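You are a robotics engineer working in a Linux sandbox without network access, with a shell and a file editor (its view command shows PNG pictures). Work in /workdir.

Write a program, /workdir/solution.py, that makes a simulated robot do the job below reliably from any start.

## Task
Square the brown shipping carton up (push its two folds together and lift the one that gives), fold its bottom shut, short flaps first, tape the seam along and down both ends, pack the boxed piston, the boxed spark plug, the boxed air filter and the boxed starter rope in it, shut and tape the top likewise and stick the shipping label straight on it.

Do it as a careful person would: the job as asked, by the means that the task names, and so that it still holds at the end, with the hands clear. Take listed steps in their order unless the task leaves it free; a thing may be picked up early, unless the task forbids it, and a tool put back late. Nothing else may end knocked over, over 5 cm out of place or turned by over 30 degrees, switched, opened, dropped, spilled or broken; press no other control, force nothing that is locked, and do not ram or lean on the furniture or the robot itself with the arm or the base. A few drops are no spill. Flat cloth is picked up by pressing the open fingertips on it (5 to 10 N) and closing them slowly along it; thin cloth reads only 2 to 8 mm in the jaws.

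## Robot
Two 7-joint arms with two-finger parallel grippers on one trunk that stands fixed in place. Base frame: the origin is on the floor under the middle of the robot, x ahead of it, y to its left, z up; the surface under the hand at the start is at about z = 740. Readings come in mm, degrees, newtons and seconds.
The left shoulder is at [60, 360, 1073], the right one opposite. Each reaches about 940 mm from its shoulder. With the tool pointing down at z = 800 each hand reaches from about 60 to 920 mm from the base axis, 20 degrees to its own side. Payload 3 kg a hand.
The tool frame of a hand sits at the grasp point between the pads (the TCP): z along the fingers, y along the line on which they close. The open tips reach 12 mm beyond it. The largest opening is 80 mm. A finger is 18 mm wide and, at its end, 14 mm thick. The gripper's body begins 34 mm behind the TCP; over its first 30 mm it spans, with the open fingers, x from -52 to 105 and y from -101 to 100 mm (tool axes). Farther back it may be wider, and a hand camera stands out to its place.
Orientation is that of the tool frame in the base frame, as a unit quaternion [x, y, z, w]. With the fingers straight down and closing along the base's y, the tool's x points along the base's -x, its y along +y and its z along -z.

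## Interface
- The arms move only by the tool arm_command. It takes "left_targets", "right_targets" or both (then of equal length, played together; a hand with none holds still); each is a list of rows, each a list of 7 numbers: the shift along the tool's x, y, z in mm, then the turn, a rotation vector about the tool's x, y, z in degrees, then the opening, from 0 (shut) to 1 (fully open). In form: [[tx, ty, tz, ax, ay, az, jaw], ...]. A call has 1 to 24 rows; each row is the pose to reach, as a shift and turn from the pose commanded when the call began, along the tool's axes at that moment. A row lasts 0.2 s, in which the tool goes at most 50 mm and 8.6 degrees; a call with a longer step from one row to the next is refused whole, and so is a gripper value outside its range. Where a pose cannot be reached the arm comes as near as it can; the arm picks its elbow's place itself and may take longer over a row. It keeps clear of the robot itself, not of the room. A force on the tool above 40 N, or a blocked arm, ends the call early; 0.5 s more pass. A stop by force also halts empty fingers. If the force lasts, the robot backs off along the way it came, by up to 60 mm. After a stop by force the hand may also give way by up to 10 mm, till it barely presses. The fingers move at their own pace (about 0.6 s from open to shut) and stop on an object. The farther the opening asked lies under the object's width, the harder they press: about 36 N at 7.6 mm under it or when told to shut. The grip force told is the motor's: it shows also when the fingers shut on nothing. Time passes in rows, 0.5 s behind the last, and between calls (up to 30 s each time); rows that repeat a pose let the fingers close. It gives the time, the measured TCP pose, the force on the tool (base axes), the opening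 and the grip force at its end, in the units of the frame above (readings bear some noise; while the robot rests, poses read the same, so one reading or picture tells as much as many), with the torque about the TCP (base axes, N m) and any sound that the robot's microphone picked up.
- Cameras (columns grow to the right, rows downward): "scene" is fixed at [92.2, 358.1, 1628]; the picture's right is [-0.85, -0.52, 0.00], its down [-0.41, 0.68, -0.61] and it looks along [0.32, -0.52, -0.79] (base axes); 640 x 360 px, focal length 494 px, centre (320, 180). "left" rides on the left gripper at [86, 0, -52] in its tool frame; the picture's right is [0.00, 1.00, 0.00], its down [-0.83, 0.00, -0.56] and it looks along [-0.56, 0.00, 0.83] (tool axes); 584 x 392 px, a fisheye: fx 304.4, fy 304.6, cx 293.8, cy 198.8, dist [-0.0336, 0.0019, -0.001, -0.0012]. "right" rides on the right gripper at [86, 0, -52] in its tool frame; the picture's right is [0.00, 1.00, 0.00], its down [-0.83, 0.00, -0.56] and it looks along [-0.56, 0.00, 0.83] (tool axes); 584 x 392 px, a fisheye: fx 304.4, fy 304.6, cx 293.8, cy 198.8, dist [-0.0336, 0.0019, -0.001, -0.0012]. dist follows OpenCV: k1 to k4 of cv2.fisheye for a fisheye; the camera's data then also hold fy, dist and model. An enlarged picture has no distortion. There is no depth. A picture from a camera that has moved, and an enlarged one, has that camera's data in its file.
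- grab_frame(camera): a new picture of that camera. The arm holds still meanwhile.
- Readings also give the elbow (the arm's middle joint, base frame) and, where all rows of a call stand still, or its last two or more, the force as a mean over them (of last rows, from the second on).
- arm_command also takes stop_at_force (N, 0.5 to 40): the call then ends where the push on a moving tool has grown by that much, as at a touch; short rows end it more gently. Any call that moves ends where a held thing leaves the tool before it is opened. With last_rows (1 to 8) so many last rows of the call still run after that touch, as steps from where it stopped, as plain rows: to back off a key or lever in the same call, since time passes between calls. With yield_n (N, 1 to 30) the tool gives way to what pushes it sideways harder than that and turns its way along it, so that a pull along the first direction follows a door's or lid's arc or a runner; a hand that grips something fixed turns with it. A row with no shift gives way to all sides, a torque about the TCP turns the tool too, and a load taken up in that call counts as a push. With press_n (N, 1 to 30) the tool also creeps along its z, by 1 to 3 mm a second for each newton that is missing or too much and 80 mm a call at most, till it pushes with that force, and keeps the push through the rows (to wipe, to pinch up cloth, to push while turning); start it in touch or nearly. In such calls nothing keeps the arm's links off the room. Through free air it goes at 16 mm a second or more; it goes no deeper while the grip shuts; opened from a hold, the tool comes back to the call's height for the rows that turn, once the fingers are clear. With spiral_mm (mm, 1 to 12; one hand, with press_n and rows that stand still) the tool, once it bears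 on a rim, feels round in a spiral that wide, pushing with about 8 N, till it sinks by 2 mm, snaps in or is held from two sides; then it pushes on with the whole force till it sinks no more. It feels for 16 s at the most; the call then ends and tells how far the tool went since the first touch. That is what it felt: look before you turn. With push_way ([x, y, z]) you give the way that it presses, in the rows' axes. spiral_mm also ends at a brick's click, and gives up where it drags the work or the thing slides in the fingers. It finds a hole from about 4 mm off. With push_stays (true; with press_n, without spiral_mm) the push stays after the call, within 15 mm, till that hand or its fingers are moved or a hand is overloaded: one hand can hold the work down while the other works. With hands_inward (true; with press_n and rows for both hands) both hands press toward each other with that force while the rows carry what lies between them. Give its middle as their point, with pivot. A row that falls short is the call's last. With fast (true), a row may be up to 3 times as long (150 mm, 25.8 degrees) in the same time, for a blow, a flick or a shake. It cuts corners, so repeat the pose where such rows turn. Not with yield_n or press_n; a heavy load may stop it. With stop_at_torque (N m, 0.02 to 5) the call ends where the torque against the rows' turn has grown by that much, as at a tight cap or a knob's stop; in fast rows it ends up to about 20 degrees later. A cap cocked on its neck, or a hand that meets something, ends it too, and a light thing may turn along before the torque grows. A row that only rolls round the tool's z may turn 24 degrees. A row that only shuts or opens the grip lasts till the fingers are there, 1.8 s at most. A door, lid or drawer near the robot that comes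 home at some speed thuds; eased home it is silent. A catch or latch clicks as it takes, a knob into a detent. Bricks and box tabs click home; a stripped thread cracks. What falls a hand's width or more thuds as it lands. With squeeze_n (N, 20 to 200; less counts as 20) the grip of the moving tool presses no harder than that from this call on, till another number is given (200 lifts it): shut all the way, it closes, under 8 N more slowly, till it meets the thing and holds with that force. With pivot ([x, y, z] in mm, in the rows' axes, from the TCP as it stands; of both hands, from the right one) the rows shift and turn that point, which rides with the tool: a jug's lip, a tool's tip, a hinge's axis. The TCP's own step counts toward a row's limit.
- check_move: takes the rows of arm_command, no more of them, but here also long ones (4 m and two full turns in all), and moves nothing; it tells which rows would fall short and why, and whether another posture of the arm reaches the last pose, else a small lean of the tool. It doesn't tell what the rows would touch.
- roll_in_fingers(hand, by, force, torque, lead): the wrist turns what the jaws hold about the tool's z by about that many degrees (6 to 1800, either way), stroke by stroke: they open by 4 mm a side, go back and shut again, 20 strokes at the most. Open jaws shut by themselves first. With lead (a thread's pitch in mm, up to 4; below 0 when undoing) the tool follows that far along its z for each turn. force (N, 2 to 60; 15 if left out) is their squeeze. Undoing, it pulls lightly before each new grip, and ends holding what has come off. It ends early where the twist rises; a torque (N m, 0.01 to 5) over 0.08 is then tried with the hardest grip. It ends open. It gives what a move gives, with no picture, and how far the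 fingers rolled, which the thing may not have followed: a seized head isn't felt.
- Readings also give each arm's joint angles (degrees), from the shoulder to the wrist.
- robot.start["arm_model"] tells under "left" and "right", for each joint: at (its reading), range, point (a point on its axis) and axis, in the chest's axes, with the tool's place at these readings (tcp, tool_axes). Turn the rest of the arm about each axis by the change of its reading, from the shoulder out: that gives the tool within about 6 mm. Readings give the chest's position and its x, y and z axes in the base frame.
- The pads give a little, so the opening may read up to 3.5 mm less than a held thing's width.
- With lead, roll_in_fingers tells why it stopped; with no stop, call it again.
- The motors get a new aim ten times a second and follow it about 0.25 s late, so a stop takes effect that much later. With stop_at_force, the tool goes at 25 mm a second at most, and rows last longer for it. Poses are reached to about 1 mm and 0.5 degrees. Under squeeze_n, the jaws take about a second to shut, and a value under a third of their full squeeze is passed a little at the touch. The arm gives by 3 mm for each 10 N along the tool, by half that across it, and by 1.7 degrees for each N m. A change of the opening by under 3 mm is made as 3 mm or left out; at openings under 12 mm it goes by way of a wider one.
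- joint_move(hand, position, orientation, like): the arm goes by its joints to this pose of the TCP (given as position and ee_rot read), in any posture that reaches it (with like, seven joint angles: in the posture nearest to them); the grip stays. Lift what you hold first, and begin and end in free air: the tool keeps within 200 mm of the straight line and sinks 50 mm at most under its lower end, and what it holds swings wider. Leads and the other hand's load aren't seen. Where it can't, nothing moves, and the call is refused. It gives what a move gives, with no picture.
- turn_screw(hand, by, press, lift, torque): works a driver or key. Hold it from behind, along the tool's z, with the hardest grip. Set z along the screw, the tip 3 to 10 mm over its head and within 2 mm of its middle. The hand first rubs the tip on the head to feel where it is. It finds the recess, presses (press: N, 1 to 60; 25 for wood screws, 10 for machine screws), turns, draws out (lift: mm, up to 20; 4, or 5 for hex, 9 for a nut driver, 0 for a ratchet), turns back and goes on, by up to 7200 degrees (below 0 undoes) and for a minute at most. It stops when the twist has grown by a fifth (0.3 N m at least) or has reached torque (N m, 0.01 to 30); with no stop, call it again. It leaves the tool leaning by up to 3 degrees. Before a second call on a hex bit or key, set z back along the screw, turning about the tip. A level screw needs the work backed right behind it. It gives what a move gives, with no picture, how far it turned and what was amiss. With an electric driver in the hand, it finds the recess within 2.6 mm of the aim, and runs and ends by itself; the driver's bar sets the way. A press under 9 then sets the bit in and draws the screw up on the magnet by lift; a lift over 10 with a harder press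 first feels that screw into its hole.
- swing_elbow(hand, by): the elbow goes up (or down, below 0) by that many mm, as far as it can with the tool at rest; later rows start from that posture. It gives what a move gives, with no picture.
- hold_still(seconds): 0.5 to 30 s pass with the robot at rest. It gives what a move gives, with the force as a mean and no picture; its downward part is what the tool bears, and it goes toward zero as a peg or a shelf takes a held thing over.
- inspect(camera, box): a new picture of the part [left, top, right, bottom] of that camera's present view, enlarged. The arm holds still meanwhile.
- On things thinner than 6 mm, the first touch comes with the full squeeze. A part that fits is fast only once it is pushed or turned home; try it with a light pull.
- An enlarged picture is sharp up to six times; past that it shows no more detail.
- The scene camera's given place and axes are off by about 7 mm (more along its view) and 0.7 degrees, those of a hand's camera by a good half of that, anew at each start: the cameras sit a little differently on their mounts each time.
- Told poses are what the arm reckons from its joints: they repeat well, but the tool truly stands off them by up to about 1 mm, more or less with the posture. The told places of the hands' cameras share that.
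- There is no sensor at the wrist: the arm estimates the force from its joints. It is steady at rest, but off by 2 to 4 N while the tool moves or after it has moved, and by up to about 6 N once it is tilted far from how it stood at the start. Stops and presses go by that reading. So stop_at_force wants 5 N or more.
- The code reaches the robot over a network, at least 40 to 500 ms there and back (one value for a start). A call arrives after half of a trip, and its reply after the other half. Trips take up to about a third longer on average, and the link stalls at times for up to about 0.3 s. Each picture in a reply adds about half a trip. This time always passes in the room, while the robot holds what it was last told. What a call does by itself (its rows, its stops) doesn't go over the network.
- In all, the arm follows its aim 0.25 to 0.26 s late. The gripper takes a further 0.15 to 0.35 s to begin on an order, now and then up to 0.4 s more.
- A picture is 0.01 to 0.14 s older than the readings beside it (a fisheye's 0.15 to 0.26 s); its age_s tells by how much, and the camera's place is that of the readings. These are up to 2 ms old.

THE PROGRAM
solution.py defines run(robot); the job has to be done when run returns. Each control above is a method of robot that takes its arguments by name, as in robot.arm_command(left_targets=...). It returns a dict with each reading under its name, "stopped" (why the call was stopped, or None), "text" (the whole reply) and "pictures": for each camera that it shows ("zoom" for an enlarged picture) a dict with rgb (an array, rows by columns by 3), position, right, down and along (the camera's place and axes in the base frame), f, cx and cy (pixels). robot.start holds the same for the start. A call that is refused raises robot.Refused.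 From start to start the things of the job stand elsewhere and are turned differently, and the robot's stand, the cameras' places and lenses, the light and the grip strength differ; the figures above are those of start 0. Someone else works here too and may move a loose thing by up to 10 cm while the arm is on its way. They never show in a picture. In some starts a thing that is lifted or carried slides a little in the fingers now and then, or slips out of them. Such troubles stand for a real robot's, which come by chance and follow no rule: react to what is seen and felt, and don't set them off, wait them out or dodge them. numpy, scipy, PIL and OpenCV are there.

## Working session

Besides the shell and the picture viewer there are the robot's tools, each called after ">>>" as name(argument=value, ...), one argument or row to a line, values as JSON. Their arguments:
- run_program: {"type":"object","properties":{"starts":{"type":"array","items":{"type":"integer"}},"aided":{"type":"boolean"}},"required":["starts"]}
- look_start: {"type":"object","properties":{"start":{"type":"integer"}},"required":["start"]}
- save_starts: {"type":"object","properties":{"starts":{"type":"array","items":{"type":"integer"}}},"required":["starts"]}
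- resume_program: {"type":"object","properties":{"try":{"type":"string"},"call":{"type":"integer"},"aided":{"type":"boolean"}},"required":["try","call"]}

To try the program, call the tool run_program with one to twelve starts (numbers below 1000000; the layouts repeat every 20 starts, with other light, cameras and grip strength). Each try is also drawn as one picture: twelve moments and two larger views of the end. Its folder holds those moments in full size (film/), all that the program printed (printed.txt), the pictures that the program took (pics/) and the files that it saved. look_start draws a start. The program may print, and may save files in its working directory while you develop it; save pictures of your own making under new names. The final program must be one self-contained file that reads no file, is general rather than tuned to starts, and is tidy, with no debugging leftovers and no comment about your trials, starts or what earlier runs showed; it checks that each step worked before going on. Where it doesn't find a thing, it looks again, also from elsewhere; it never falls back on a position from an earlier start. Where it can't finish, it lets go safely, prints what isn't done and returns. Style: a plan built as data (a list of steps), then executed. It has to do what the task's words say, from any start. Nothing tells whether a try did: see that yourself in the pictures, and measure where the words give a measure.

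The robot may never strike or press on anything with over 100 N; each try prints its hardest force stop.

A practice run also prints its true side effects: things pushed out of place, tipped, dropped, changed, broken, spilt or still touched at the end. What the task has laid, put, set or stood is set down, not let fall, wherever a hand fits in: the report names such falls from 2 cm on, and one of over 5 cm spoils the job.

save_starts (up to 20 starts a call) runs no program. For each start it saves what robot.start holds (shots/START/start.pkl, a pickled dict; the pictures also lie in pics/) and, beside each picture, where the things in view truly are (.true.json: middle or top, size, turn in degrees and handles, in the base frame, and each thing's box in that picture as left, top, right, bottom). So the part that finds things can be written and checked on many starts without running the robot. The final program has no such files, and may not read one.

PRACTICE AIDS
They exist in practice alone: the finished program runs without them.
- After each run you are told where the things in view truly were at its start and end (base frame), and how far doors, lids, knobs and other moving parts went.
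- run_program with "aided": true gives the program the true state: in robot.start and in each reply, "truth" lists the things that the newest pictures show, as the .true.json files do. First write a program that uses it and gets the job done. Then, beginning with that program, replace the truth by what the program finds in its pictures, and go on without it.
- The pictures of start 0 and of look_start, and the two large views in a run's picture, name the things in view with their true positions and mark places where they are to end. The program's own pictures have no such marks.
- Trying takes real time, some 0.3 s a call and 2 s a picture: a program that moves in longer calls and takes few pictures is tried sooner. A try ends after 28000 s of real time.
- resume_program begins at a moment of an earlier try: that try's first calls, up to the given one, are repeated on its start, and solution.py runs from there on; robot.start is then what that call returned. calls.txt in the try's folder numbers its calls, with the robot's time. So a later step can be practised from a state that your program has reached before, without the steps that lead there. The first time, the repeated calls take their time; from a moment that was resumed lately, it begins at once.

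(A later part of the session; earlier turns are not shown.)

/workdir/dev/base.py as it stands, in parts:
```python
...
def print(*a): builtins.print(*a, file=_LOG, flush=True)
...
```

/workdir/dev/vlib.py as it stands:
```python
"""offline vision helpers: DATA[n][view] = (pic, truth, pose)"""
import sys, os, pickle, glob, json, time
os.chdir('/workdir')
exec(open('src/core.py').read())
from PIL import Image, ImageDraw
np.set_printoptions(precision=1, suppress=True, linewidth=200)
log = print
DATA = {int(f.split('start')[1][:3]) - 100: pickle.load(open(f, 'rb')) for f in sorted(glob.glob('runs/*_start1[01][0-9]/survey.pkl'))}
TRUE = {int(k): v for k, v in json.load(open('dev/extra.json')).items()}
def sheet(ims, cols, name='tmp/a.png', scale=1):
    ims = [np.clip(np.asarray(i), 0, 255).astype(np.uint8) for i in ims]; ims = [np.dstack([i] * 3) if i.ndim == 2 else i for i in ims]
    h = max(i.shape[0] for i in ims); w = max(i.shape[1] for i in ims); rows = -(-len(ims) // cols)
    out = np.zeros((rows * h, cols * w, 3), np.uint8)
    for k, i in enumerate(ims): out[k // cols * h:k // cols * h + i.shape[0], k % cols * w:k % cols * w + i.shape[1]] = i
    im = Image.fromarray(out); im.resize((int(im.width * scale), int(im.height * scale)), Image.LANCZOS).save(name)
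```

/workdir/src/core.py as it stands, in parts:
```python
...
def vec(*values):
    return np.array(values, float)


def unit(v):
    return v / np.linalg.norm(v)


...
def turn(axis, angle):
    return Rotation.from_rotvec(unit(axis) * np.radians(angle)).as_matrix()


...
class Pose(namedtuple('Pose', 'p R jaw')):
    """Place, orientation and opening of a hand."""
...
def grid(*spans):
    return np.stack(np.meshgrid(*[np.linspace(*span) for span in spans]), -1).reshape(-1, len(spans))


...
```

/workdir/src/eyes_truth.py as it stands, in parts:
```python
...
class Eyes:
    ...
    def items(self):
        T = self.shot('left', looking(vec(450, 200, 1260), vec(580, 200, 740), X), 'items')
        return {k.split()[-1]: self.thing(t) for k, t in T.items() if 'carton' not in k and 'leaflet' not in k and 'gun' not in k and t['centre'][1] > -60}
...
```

```bash
cd /workdir && python3 - <<'E'
exec(open('dev/vlib.py').read())
np.set_printoptions(precision=3)
for v in ('rw','scene'):
    pic=DATA[0][v][0]; print(v, {k:x for k,x in pic.items() if k!='rgb'})
for k,t in DATA[0]['rw'][1].items(): print(k,t)
print(TRUE[0])
ims=[DATA[0][v][0]['rgb'] for v in 'rc0 rc1 rw rn lc0 lc1 lw ln scene'.split()]
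sheet(ims,3)
E
cat start0/pics/000_scene.true.json 2>/dev/null | head -c 600; ls start0 start0/pics shots 2>/dev/null | head -40
```

```text
rw {'position': array([ 438.5, -200.2, 1260.3]), 'right': array([ 0.001,  1.   , -0.001]), 'down': array([ 0.974, -0.001,  0.227]), 'along': array([ 0.227, -0.001, -0.974]), 'f': 304.4, 'cx': 293.8, 'cy': 198.8, 'fy': 304.6, 'dist': array([-0.034,  0.002, -0.001, -0.001]), 'model': 'fisheye', 'age_s': 0.204}
scene {'position': array([ -81.4, -914.5, 1622.6]), 'right': array([ 0.803, -0.596,  0.   ]), 'down': array([-0.373, -0.502, -0.78 ]), 'along': array([ 0.465,  0.627, -0.625]), 'f': 494.5, 'cx': 320.0, 'cy': 180.0, 'age_s': 0.031}
brown shipping carton {'name': 'brown shipping carton', 'centre': [420.0, -133.0, 742.0], 'size': [240.0, 101.0, 4.0], 'yaw': -89.0, 'tilt': 0, 'foot_top_z': [740.0, 743.0]}
boxed piston {'name': 'boxed piston', 'centre': [419.0, 200.0, 768.0], 'size': [52.0, 52.0, 56.0], 'yaw': -29.0, 'tilt': 0, 'foot_top_z': [740.0, 796.0]}
brown shipping carton inside {'name': 'brown shipping carton inside', 'top': [375.0, -134.0, 828.0], 'size': [228.0, 158.0], 'yaw': -89.0}
boxed spark plug {'name': 'boxed spark plug', 'centre': [393.0, 297.0, 753.0], 'size': [86.0, 26.0, 26.0], 'yaw': 90.0, 'tilt': 0, 'foot_top_z': [740.0, 766.0]}
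boxed air filter {'name': 'boxed air filter', 'centre': [530.0, 92.0, 757.0], 'size': [80.0, 54.0, 34.0], 'yaw': 147.0, 'tilt': 0, 'foot_top_z': [740.0, 774.0]}
boxed starter rope {'name': 'boxed starter rope', 'centre': [361.0, 101.0, 755.0], 'size': [50.0, 75.0, 30.0], 'yaw': -157.0, 'tilt': 0, 'foot_top_z': [740.0, 770.0]}
shipping label {'name': 'shipping label', 'centre': [646.0, 185.0, 815.0], 'size': [76.0, 114.0, 0.0], 'yaw': -99.0, 'tilt': 0, 'foot_top_z': [814.0, 816.0]}
label feeder {'name': 'label feeder', 'centre': [672.0, 180.0, 777.0], 'size': [120.0, 118.0, 75.0], 'yaw': -99.0, 'tilt': 0, 'foot_top_z': [740.0, 815.0]}
brown shipping carton left top flap {'name': 'brown shipping carton left top flap', 'centre': [509.0, -95.0, 749.0], 'handles': [[544.0, -95.0, 749.0]], 'moves': 'turns', 'axis': [-0.02, 1.0, -0.03], 'pivot': [466.0, -96.0, 749.0], 'now': 0.0, 'shut_open': [90.0, 0.0]}
brown shipping carton back top flap {'name': 'brown shipping carton back top flap', 'centre': [518.0, -300.0, 752.0], 'handles': [[553.0, -299.0, 752.0]], 'moves': 'turns', 'axis': [-0.02, 1.0, 0.0], 'pivot': [475.0, -301.0, 752.0], 'now': 0.0, 'shut_open': [90.0, 0.0]}
brown shipping carton front top flap {'name': 'brown shipping carton front top flap', 'centre': [514.0, -130.0, 742.0], 'handles': [[549.0, -130.0, 742.0]], 'moves': 'turns', 'axis': [0.02, -1.0, 0.0], 'pivot': [471.0, -131.0, 742.0], 'now': 0.0, 'shut_open': [90.0, 0.0]}
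brown shipping carton back wall {'name': 'brown shipping carton back wall', 'centre': [424.0, -302.0, 752.0], 'moves': 'turns', 'axis': [-1.0, -0.02, 0.0], 'pivot': [427.0, -422.0, 750.0], 'now': 178.0, 'shut_open': [90.0, 0.0]}
carton leaflet {'name': 'carton leaflet', 'centre': [779.0, -185.0, 873.0], 'size': [420.0, 193.0, 265.0], 'yaw': -82.0, 'tilt': 0, 'foot_top_z': [740.0, 1005.0]}
{'brown shipping carton': {'name': 'brown shipping carton', 'centre': [420.0, -133.0, 742.0], 'size': [240.0, 101.0, 4.0], 'yaw': -89.0, 'tilt': 0, 'foot_top_z': [740.0, 743.0]}, 'boxed piston': {'name': 'boxed piston', 'centre': [419.0, 200.0, 768.0], 'size': [52.0, 52.0, 56.0], 'yaw': -29.0, 'tilt': 0, 'foot_top_z': [740.0, 796.0]}, 'brown shipping carton inside': {'name': 'brown shipping carton inside', 'top': [375.0, -134.0, 828.0], 'size': [228.0, 158.0], 'yaw': -89.0}, 'boxed spark plug': {'name': 'boxed spark plug', 'centre': [393.0, 297.0, 753.0], 'size': [86.0, 26.0, 26.0], 'yaw': 90.0, 'tilt': 0, 'foot_top_z': [740.0, 766.0]}, 'boxed air filter': {'name': 'boxed air filter', 'centre': [530.0, 92.0, 757.0], 'size': [80.0, 54.0, 34.0], 'yaw': 147.0, 'tilt': 0, 'foot_top_z': [740.0, 774.0]}, 'boxed starter rope': {'name': 'boxed starter rope', 'centre': [361.0, 101.0, 755.0], 'size': [50.0, 75.0, 30.0], 'yaw': -157.0, 'tilt': 0, 'foot_top_z': [740.0, 770.0]}, 'shipping label': {'name': 'shipping label', 'centre': [646.0, 185.0, 815.0], 'size': [76.0, 114.0, 0.0], 'yaw': -99.0, 'tilt': 0, 'foot_top_z': [814.0, 816.0]}, 'label feeder': {'name': 'label feeder', 'centre': [672.0, 180.0, 777.0], 'size': [120.0, 118.0, 75.0], 'yaw': -99.0, 'tilt': 0, 'foot_top_z': [740.0, 815.0]}, 'brown shipping carton back top flap': {'name': 'brown shipping carton back top flap', 'centre': [518.0, -300.0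, 752.0], 'handles': [[553.0, -299.0, 752.0]], 'moves': 'turns', 'axis': [-0.02, 1.0, 0.0], 'pivot': [475.0, -301.0, 752.0], 'now': 0.0, 'shut_open': [90.0, 0.0]}, 'brown shipping carton back wall': {'name': 'brown shipping carton back wall', 'centre': [424.0, -302.0, 752.0], 'moves': 'turns', 'axis': [-1.0, -0.02, 0.0], 'pivot': [427.0, -422.0, 750.0], 'now': 178.0, 'shut_open': [90.0, 0.0]}, 'brown shipping carton front top flap': {'name': 'brown shipping carton front top flap', 'centre': [514.0, -130.0, 742.0], 'handles': [[549.0, -130.0, 742.0]], 'moves': 'turns', 'axis': [0.02, -1.0, 0.0], 'pivot': [471.0, -131.0, 742.0], 'now': 0.0, 'shut_open': [90.0, 0.0]}, 'brown shipping carton right wall': {'name': 'brown shipping carton right wall', 'centre': [425.0, -338.0, 745.0], 'moves': 'turns', 'axis': [-1.0, -0.02, 0.0], 'pivot': [423.0, -253.0, 743.0], 'now': 2.0, 'shut_open': [90.0, 0.0]}, 'brown shipping carton left top flap': {'name': 'brown shipping carton left top flap', 'centre': [509.0, -95.0, 749.0], 'handles': [[544.0, -95.0, 749.0]], 'moves': 'turns', 'axis': [-0.02, 1.0, -0.03], 'pivot': [466.0, -96.0, 749.0], 'now': 0.0, 'shut_open': [90.0, 0.0]}, 'brown shipping carton left wall': {'name': 'brown shipping carton left wall', 'centre': [419.0, -98.0, 749.0], 'moves': 'turns', 'axis': [-1.0, -0.02, 0.0], 'pivot': [421.0, -182.0, 750.0], 'now': 2.0, 'shut_open': [90.0, 0.0]}, 'carton leaflet': {'name': 'carton leaflet', 'centre': [779.0, -185.0, 873.0], 'size': [420.0, 193.0, 265.0], 'yaw': -82.0, 'tilt': 0, 'foot_top_z': [740.0, 1005.0]}, 'brown shipping carton back bottom flap': {'name': 'brown shipping carton back bottom flap', 'centre': [330.0, -305.0, 752.0], 'handles': [[296.0, -344.0, 752.0]], 'moves': 'turns', 'axis': [0.02, -1.0, 0.0], 'pivot': [373.0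, -304.0, 752.0], 'now': 0.0, 'shut_open': [90.0, 0.0]}, 'red tape gun': {'name': 'red tape gun', 'centre': [494.0, -506.0, 769.0], 'size': [307.0, 125.0, 58.0], 'yaw': 2.0, 'tilt': 0, 'foot_top_z': [740.0, 798.0], 'handles': [[401.0, -527.0, 769.0]]}, 'brown shipping carton right bottom flap': {'name': 'brown shipping carton right bottom flap', 'centre': [335.0, -340.0, 745.0], 'handles': [[299.0, -313.0, 744.0]], 'moves': 'turns', 'axis': [-0.02, 1.0, -0.03], 'pivot': [378.0, -339.0, 745.0], 'now': -0.0, 'shut_open': [90.0, 0.0]}, 'brown shipping carton right top flap': {'name': 'brown shipping carton right top flap', 'centre': [515.0, -336.0, 745.0], 'handles': [[549.0, -335.0, 745.0]], 'moves': 'turns', 'axis': [0.02, -1.0, 0.03], 'pivot': [471.0, -337.0, 745.0], 'now': -0.0, 'shut_open': [90.0, 0.0]}}
shots:
0
1
10
11
12
13
14
15
16
17
18
19
2
3
4
5
6
7
8
9

start0:
pics

start0/pics:
000_left.json
000_left.png
000_right.json
000_right.png
000_scene.json
000_scene.png
```

View /workdir/tmp/a.png

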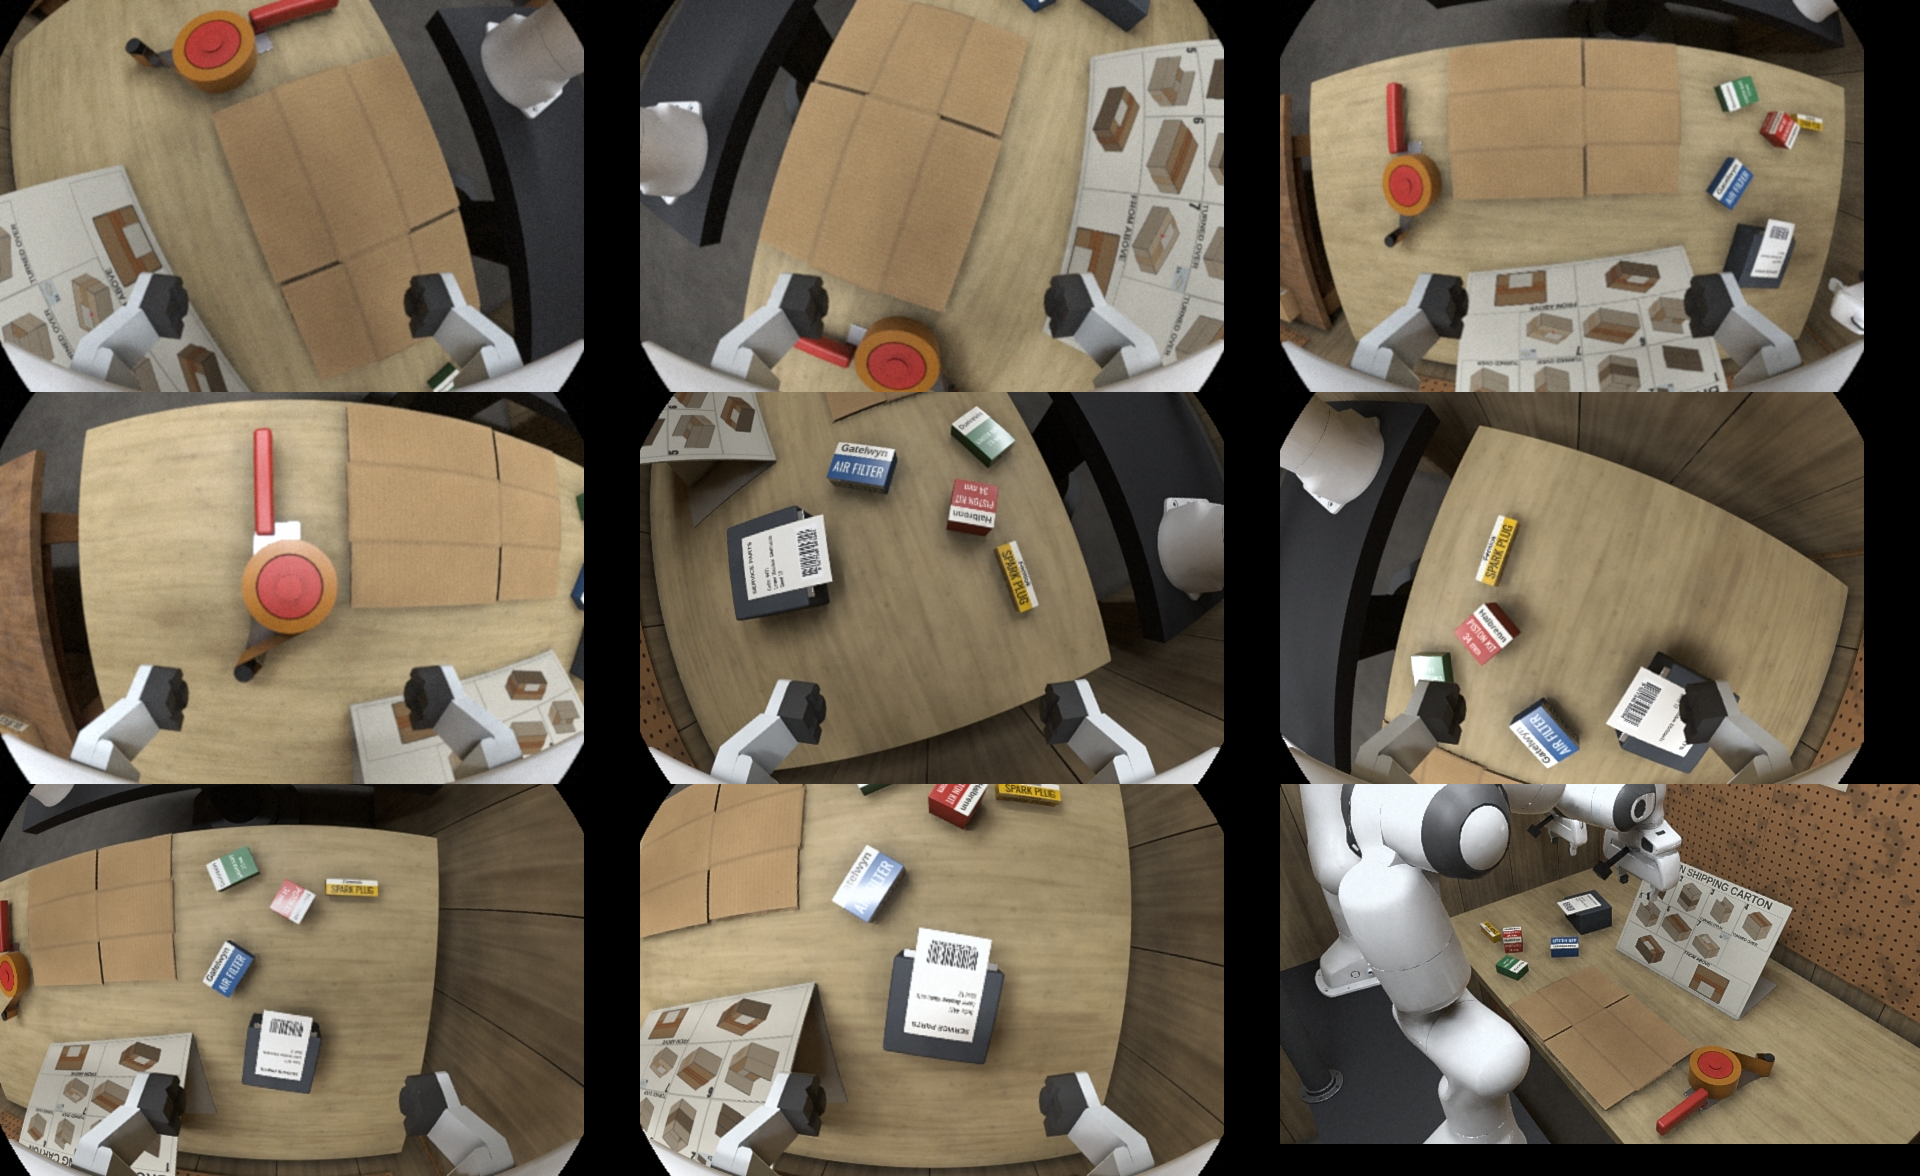

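```bash
cd /workdir && ls runs/*/v[0-9]*.pkl | awk -F/ '{a[$2]=a[$2]" "$3} END{for(k in a)print k":"a[k]}' | sort | sed 's/.pkl//g'; python3 - <<'E'
exec(open('dev/vlib.py').read())
print(cv2.__version__, hasattr(cv2,'SIFT_create'))
fs=sorted(glob.glob('runs/031_*/v*.pkl'))[2:7]+sorted(glob.glob('runs/041_*/v*shut*.pkl'))[:1]+sorted(glob.glob('runs/044_*/v*empty*.pkl'))[:1]+sorted(glob.glob('runs/045_*/v*.pkl'))[:5]
print(fs)
ims=[]
for f in fs:
    pic,T,pose=pickle.load(open(f,'rb')); ims.append(cv2.resize(pic['rgb'][60:320,140:450],None,fx=1.5,fy=1.5,interpolation=cv2.INTER_CUBIC))
sheet(ims,4)
E
```

```text
028_start3: v01_survey v02_survey v03_flat
029_start3: v01_survey v02_survey v03_flat
030_start3: v01_survey v02_survey v03_flat
031_start3: v01_survey v02_survey v03_flat v04_flat v05_lying v06_open v07_one_short v08_shorts v09_longs v10_gun
041_start3: v01_shut
043_start3: v01_empty v02_items v03_empty v04_items v05_open v06_one_short v07_shorts
044_start3: v01_empty v02_items v03_empty v04_items v05_empty v06_items v07_empty v08_items v09_open v10_one_short v11_shorts v12_longs v13_gun
045_start3: v01_open v02_one_short v03_shorts v04_one_long v05_longs v06_gun
050_start3: v01_items
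051_start3: v01_items
053_start3: v01_items
4.12.0 True
['runs/031_start3/v03_flat.pkl', 'runs/031_start3/v04_flat.pkl', 'runs/031_start3/v05_lying.pkl', 'runs/031_start3/v06_open.pkl', 'runs/031_start3/v07_one_short.pkl', 'runs/041_start3/v01_shut.pkl', 'runs/044_start3/v01_empty.pkl', 'runs/045_start3/v01_open.pkl', 'runs/045_start3/v02_one_short.pkl', 'runs/045_start3/v03_shorts.pkl', 'runs/045_start3/v04_one_long.pkl', 'runs/045_start3/v05_longs.pkl']
```

View /workdir/tmp/a.png

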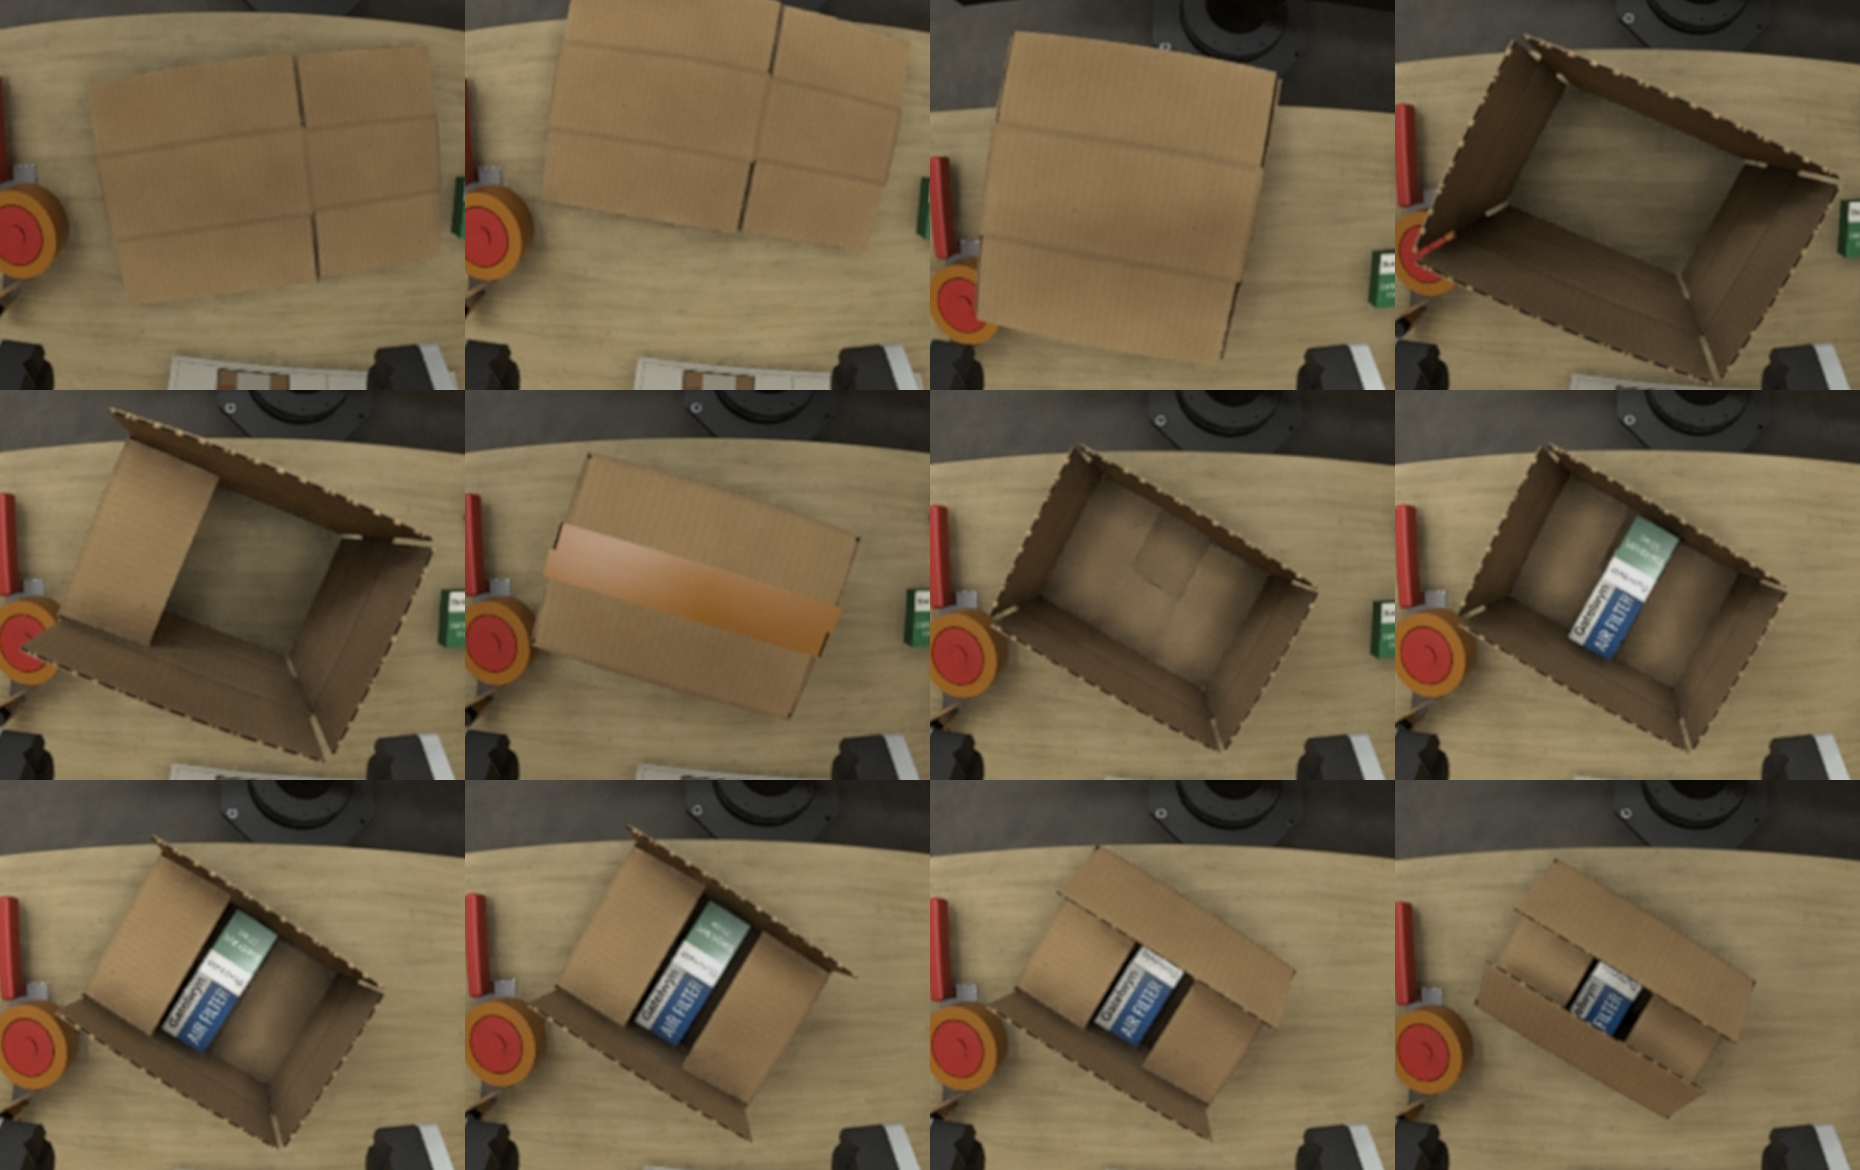

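```bash
cd /workdir && cat > src/view.py <<'E'
# ---------------------------------------------------------------- seeing

CAMERA_AT = vec(86, 0, -52)
CAMERA_AXES = np.column_stack([Y, vec(-.827, 0, -.562), vec(-.562, 0, .827)])


def looking(eye, target, down=X):
    """The hand's pose that puts its camera at eye, looking at target."""
    z = unit(target - eye)
    y = unit(down - z * (down @ z))
    R = np.column_stack([np.cross(y, z), y, z]) @ CAMERA_AXES.T
    return Pose(eye - R @ CAMERA_AT, R, 80)


def sample(image, u, v):
    values = cv2.remap(image, u.reshape(-1, u.shape[-1]), v.reshape(-1, v.shape[-1]), cv2.INTER_LINEAR)
    return values.reshape(u.shape + image.shape[2:])


class View:
    """A hand camera's picture; `mount` corrects the camera's place (mm) and axes (degrees)."""

    def __init__(self, picture, mount):
        self.picture = picture
        self.told = np.column_stack([picture['right'], picture['down'], picture['along']])
        self.remount(mount)
        self.log = np.log(picture['rgb'].astype(np.float32) + 12)
        self.usable = np.zeros(self.log.shape[:2], np.float32)
        cv2.fillPoly(self.usable, [np.array([(64, 4), (520, 4), (578, 100), (578, 325), (510, 325), (455, 264), (396, 264), (396, 362), (196, 362),
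                                             (196, 264), (135, 264), (75, 325), (6, 325), (6, 100)])], 1)

    def remount(self, mount):
        self.p = self.picture['position'] + self.told @ mount[:3]
        self.R = self.told @ Rotation.from_rotvec(mount[3:], degrees=True).as_matrix()

    def pixels(self, points):
        picture = self.picture
        x, y, z = np.moveaxis(((points - self.p) @ self.R).astype(np.float32), -1, 0)
        r = np.hypot(x, y) + 1e-6
        angle = np.arctan2(r, z)
        k = angle / r * np.polyval(np.float32([*picture['dist'][::-1], 1]), angle * angle)
        return np.float32(picture['cx'] + picture['f'] * k * x), np.float32(picture['cy'] + picture['fy'] * k * y)
E
cat > dev/v1.py <<'E'
exec(open('dev/vlib.py').read()); exec(open('src/view.py').read())
np.set_printoptions(precision=2)
def ch(l): l=l.reshape(-1,3); return np.c_[l.mean(1), l[:,0]-l[:,1], l[:,2]-l[:,1]]
for n in range(20):
  T=TRUE[n]; gx,gy=T['red tape gun']['centre'][:2]
  s=f'{n:2d} gun {gx:.0f} {gy:.0f}'
  for vn in ('rw','lw'):
    v=View(DATA[n][vn][0],np.zeros(6))
    def at(P): 
        u,w=v.pixels(P[None]); ok=sample(v.usable,u,w)[0]>.9; return ch(sample(v.log,u,w)[0][ok])
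    tab=np.median(at(grid((gx-190,gx+150,20),(-600,400,40),(740,740,1))),0)
    c=T['brown shipping carton']; cart=np.median(at(vec(*c['centre'])+grid((-110,280,20),(-120,120,10),(8,8,1))@turn(Z,c['yaw']).T),0)
    c=T['shipping label']; lab=at(vec(*c['centre'])+grid((-34,34,20),(-50,50,20),(0,0,1))@turn(Z,c['yaw']).T); lab=np.median(lab[lab[:,0]>np.median(lab[:,0])],0) if len(lab)>9 else np.zeros(3)
    fing=np.median(ch(np.r_[v.log[325:335,100:115].reshape(-1,3),v.log[325:335,478:492].reshape(-1,3)]),0)
    s+=f' | tab{tab} cart{cart-tab} lab{lab-tab} fin{(fing-tab)[1:]}'
  print(s)
v=View(DATA[0]['rw'][0],np.zeros(6))
sheet([DATA[n][k][0]['rgb']*(.5+.5*v.usable[...,None]) for n,k in ((0,'rw'),(5,'lw'),(11,'rw'),(14,'lw'))],2)
E
python3 dev/v1.py; python3 - <<'E'
exec(open('/workdir/dev/vlib.py').read())
print(sorted({(round(DATA[n][k][0]['f'],1),round(DATA[n][k][0]['cx'],1),round(DATA[n][k][0]['cy'],1)) for n in range(20) for k in('rw','lw')}))
E
```

```text
 0 gun 494 -506 | tab[ 4.96  0.11 -0.25] cart[ 0.    0.06 -0.03] lab[ 0.5  -0.11  0.25] fin[-0.13  0.27] | tab[ 4.95  0.11 -0.25] cart[-0.02  0.07 -0.04] lab[ 0.54 -0.11  0.25] fin[0.03 0.06]
 1 gun 494 -506 | tab[ 4.97  0.09 -0.26] cart[ 0.    0.07 -0.04] lab[ 0.52 -0.1   0.24] fin[-0.11  0.22] | tab[ 4.98  0.05 -0.25] cart[-0.    0.07 -0.05] lab[ 0.55 -0.1   0.24] fin[-0.1   0.18]
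 2 gun 444 -506 | tab[ 5.    0.09 -0.25] cart[-0.01  0.07 -0.04] lab[ 0.51 -0.1   0.25] fin[-0. -0.] | tab[ 4.99  0.11 -0.29] cart[ 0.01  0.06 -0.04] lab[ 0.47 -0.11  0.24] fin[-0.13  0.26]
 3 gun 544 -456 | tab[ 4.86  0.12 -0.25] cart[-0.01  0.07 -0.03] lab[ 0.57 -0.11  0.25] fin[-0.01 -0.  ] | tab[ 5.01  0.1  -0.23] cart[ 0.02  0.05 -0.04] lab[ 0.49 -0.11  0.24] fin[-0.1   0.19]
 4 gun 594 -506 | tab[ 4.93  0.1  -0.32] cart[ 0.01  0.06 -0.03] lab[ 0.61 -0.11  0.27] fin[-0.09  0.22] | tab[ 4.96  0.13 -0.31] cart[ 0.02  0.06 -0.03] lab[ 0.56 -0.11  0.27] fin[-0.13  0.27]
 5 gun 494 -456 | tab[ 4.95  0.11 -0.25] cart[-0.02  0.07 -0.04] lab[ 0.57 -0.11  0.25] fin[-0.  0.] | tab[ 4.92  0.12 -0.25] cart[-0.02  0.07 -0.04] lab[ 0.59 -0.11  0.24] fin[-0.11  0.23]
 6 gun 544 -506 | tab[ 4.97  0.13 -0.25] cart[ 0.01  0.06 -0.04] lab[ 0.58 -0.11  0.25] fin[-0.01 -0.  ] | tab[ 5.09  0.1  -0.26] cart[ 0.01  0.07 -0.04] lab[ 0.49 -0.1   0.24] fin[-0.11  0.24]
 7 gun 644 -456 | tab[ 4.92  0.13 -0.29] cart[-0.    0.07 -0.03] lab[ 0.55 -0.12  0.26] fin[-0.11  0.25] | tab[ 4.93  0.13 -0.28] cart[ 0.02  0.06 -0.04] lab[ 0.57 -0.11  0.25] fin[-0.01  0.01]
 8 gun 494 -506 | tab[ 4.96  0.1  -0.26] cart[-0.    0.07 -0.03] lab[ 0.57 -0.11  0.25] fin[-0.    0.01] | tab[ 4.83  0.12 -0.27] cart[ 0.    0.06 -0.04] lab[ 0.57 -0.11  0.25] fin[-0.12  0.24]
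 9 gun 594 -506 | tab[ 4.98  0.15 -0.28] cart[ 0.    0.06 -0.03] lab[-4.98 -0.15  0.28] fin[-0.13  0.26] | tab[ 4.98  0.14 -0.26] cart[ 0.03  0.05 -0.03] lab[ 0.54 -0.12  0.25] fin[0.02 0.02]
10 gun 544 -506 | tab[ 4.88  0.14 -0.34] cart[-0.02  0.07 -0.03] lab[-4.88 -0.14  0.34] fin[-0.14  0.27] | tab[ 5.06  0.16 -0.36] cart[-0.    0.06 -0.04] lab[ 0.53 -0.16  0.35] fin[-0.03  0.1 ]
11 gun 544 -406 | tab[ 4.83  0.16 -0.31] cart[-0.03  0.08 -0.04] lab[ 0.59 -0.12  0.25] fin[-0.01  0.02] | tab[ 4.97  0.15 -0.29] cart[-0.01  0.06 -0.04] lab[ 0.55 -0.13  0.25] fin[-0.11  0.22]
12 gun 594 -506 | tab[ 4.89  0.06 -0.22] cart[ 0.01  0.06 -0.03] lab[ 0.58 -0.1   0.24] fin[-0.13  0.26] | tab[ 4.94  0.04 -0.17] cart[ 0.03  0.06 -0.02] lab[ 0.51 -0.09  0.23] fin[-0.12  0.25]
13 gun 594 -506 | tab[ 4.95  0.16 -0.31] cart[-0.01  0.06 -0.03] lab[ 0.62 -0.15  0.27] fin[-0.06  0.19] | tab[ 5.07  0.12 -0.27] cart[ 0.03  0.06 -0.03] lab[ 0.49 -0.11  0.26] fin[-0.09  0.18]
14 gun 594 -506 | tab[ 4.78  0.18 -0.33] cart[ 0.    0.07 -0.04] lab[ 0.55 -0.12  0.26] fin[-0.08  0.19] | tab[ 4.87  0.17 -0.31] cart[ 0.03  0.06 -0.04] lab[ 0.55 -0.12  0.25] fin[-0.13  0.25]
15 gun 594 -456 | tab[ 4.97  0.18 -0.38] cart[-0.01  0.07 -0.03] lab[ 0.55 -0.14  0.29] fin[-0.07  0.18] | tab[ 5.02  0.16 -0.34] cart[ 0.03  0.06 -0.03] lab[ 0.52 -0.14  0.3 ] fin[-0.11  0.24]
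16 gun 494 -506 | tab[ 5.06  0.1  -0.28] cart[ 0.01  0.06 -0.03] lab[ 0.51 -0.1   0.27] fin[-0.11  0.24] | tab[ 5.06  0.09 -0.27] cart[-0.    0.07 -0.04] lab[ 0.53 -0.09  0.27] fin[-0.1   0.23]
17 gun 594 -506 | tab[ 4.9   0.13 -0.32] cart[ 0.    0.07 -0.03] lab[ 0.61 -0.12  0.28] fin[-0.05  0.12] | tab[ 5.04  0.12 -0.31] cart[ 0.03  0.06 -0.03] lab[ 0.49 -0.12  0.29] fin[0.03 0.  ]
18 gun 594 -506 | tab[ 4.88  0.1  -0.27] cart[ 0.    0.06 -0.03] lab[ 0.61 -0.11  0.26] fin[-0.13  0.27] | tab[ 4.97  0.08 -0.26] cart[ 0.05  0.06 -0.03] lab[ 0.59 -0.11  0.26] fin[-0.11  0.23]
19 gun 594 -506 | tab[ 5.03  0.11 -0.27] cart[-0.02  0.07 -0.04] lab[ 0.56 -0.11  0.27] fin[-0.1   0.23] | tab[ 4.9   0.14 -0.28] cart[ 0.02  0.06 -0.04] lab[ 0.58 -0.12  0.25] fin[-0.11  0.24]
[(304.4, 293.8, 198.8)]
```

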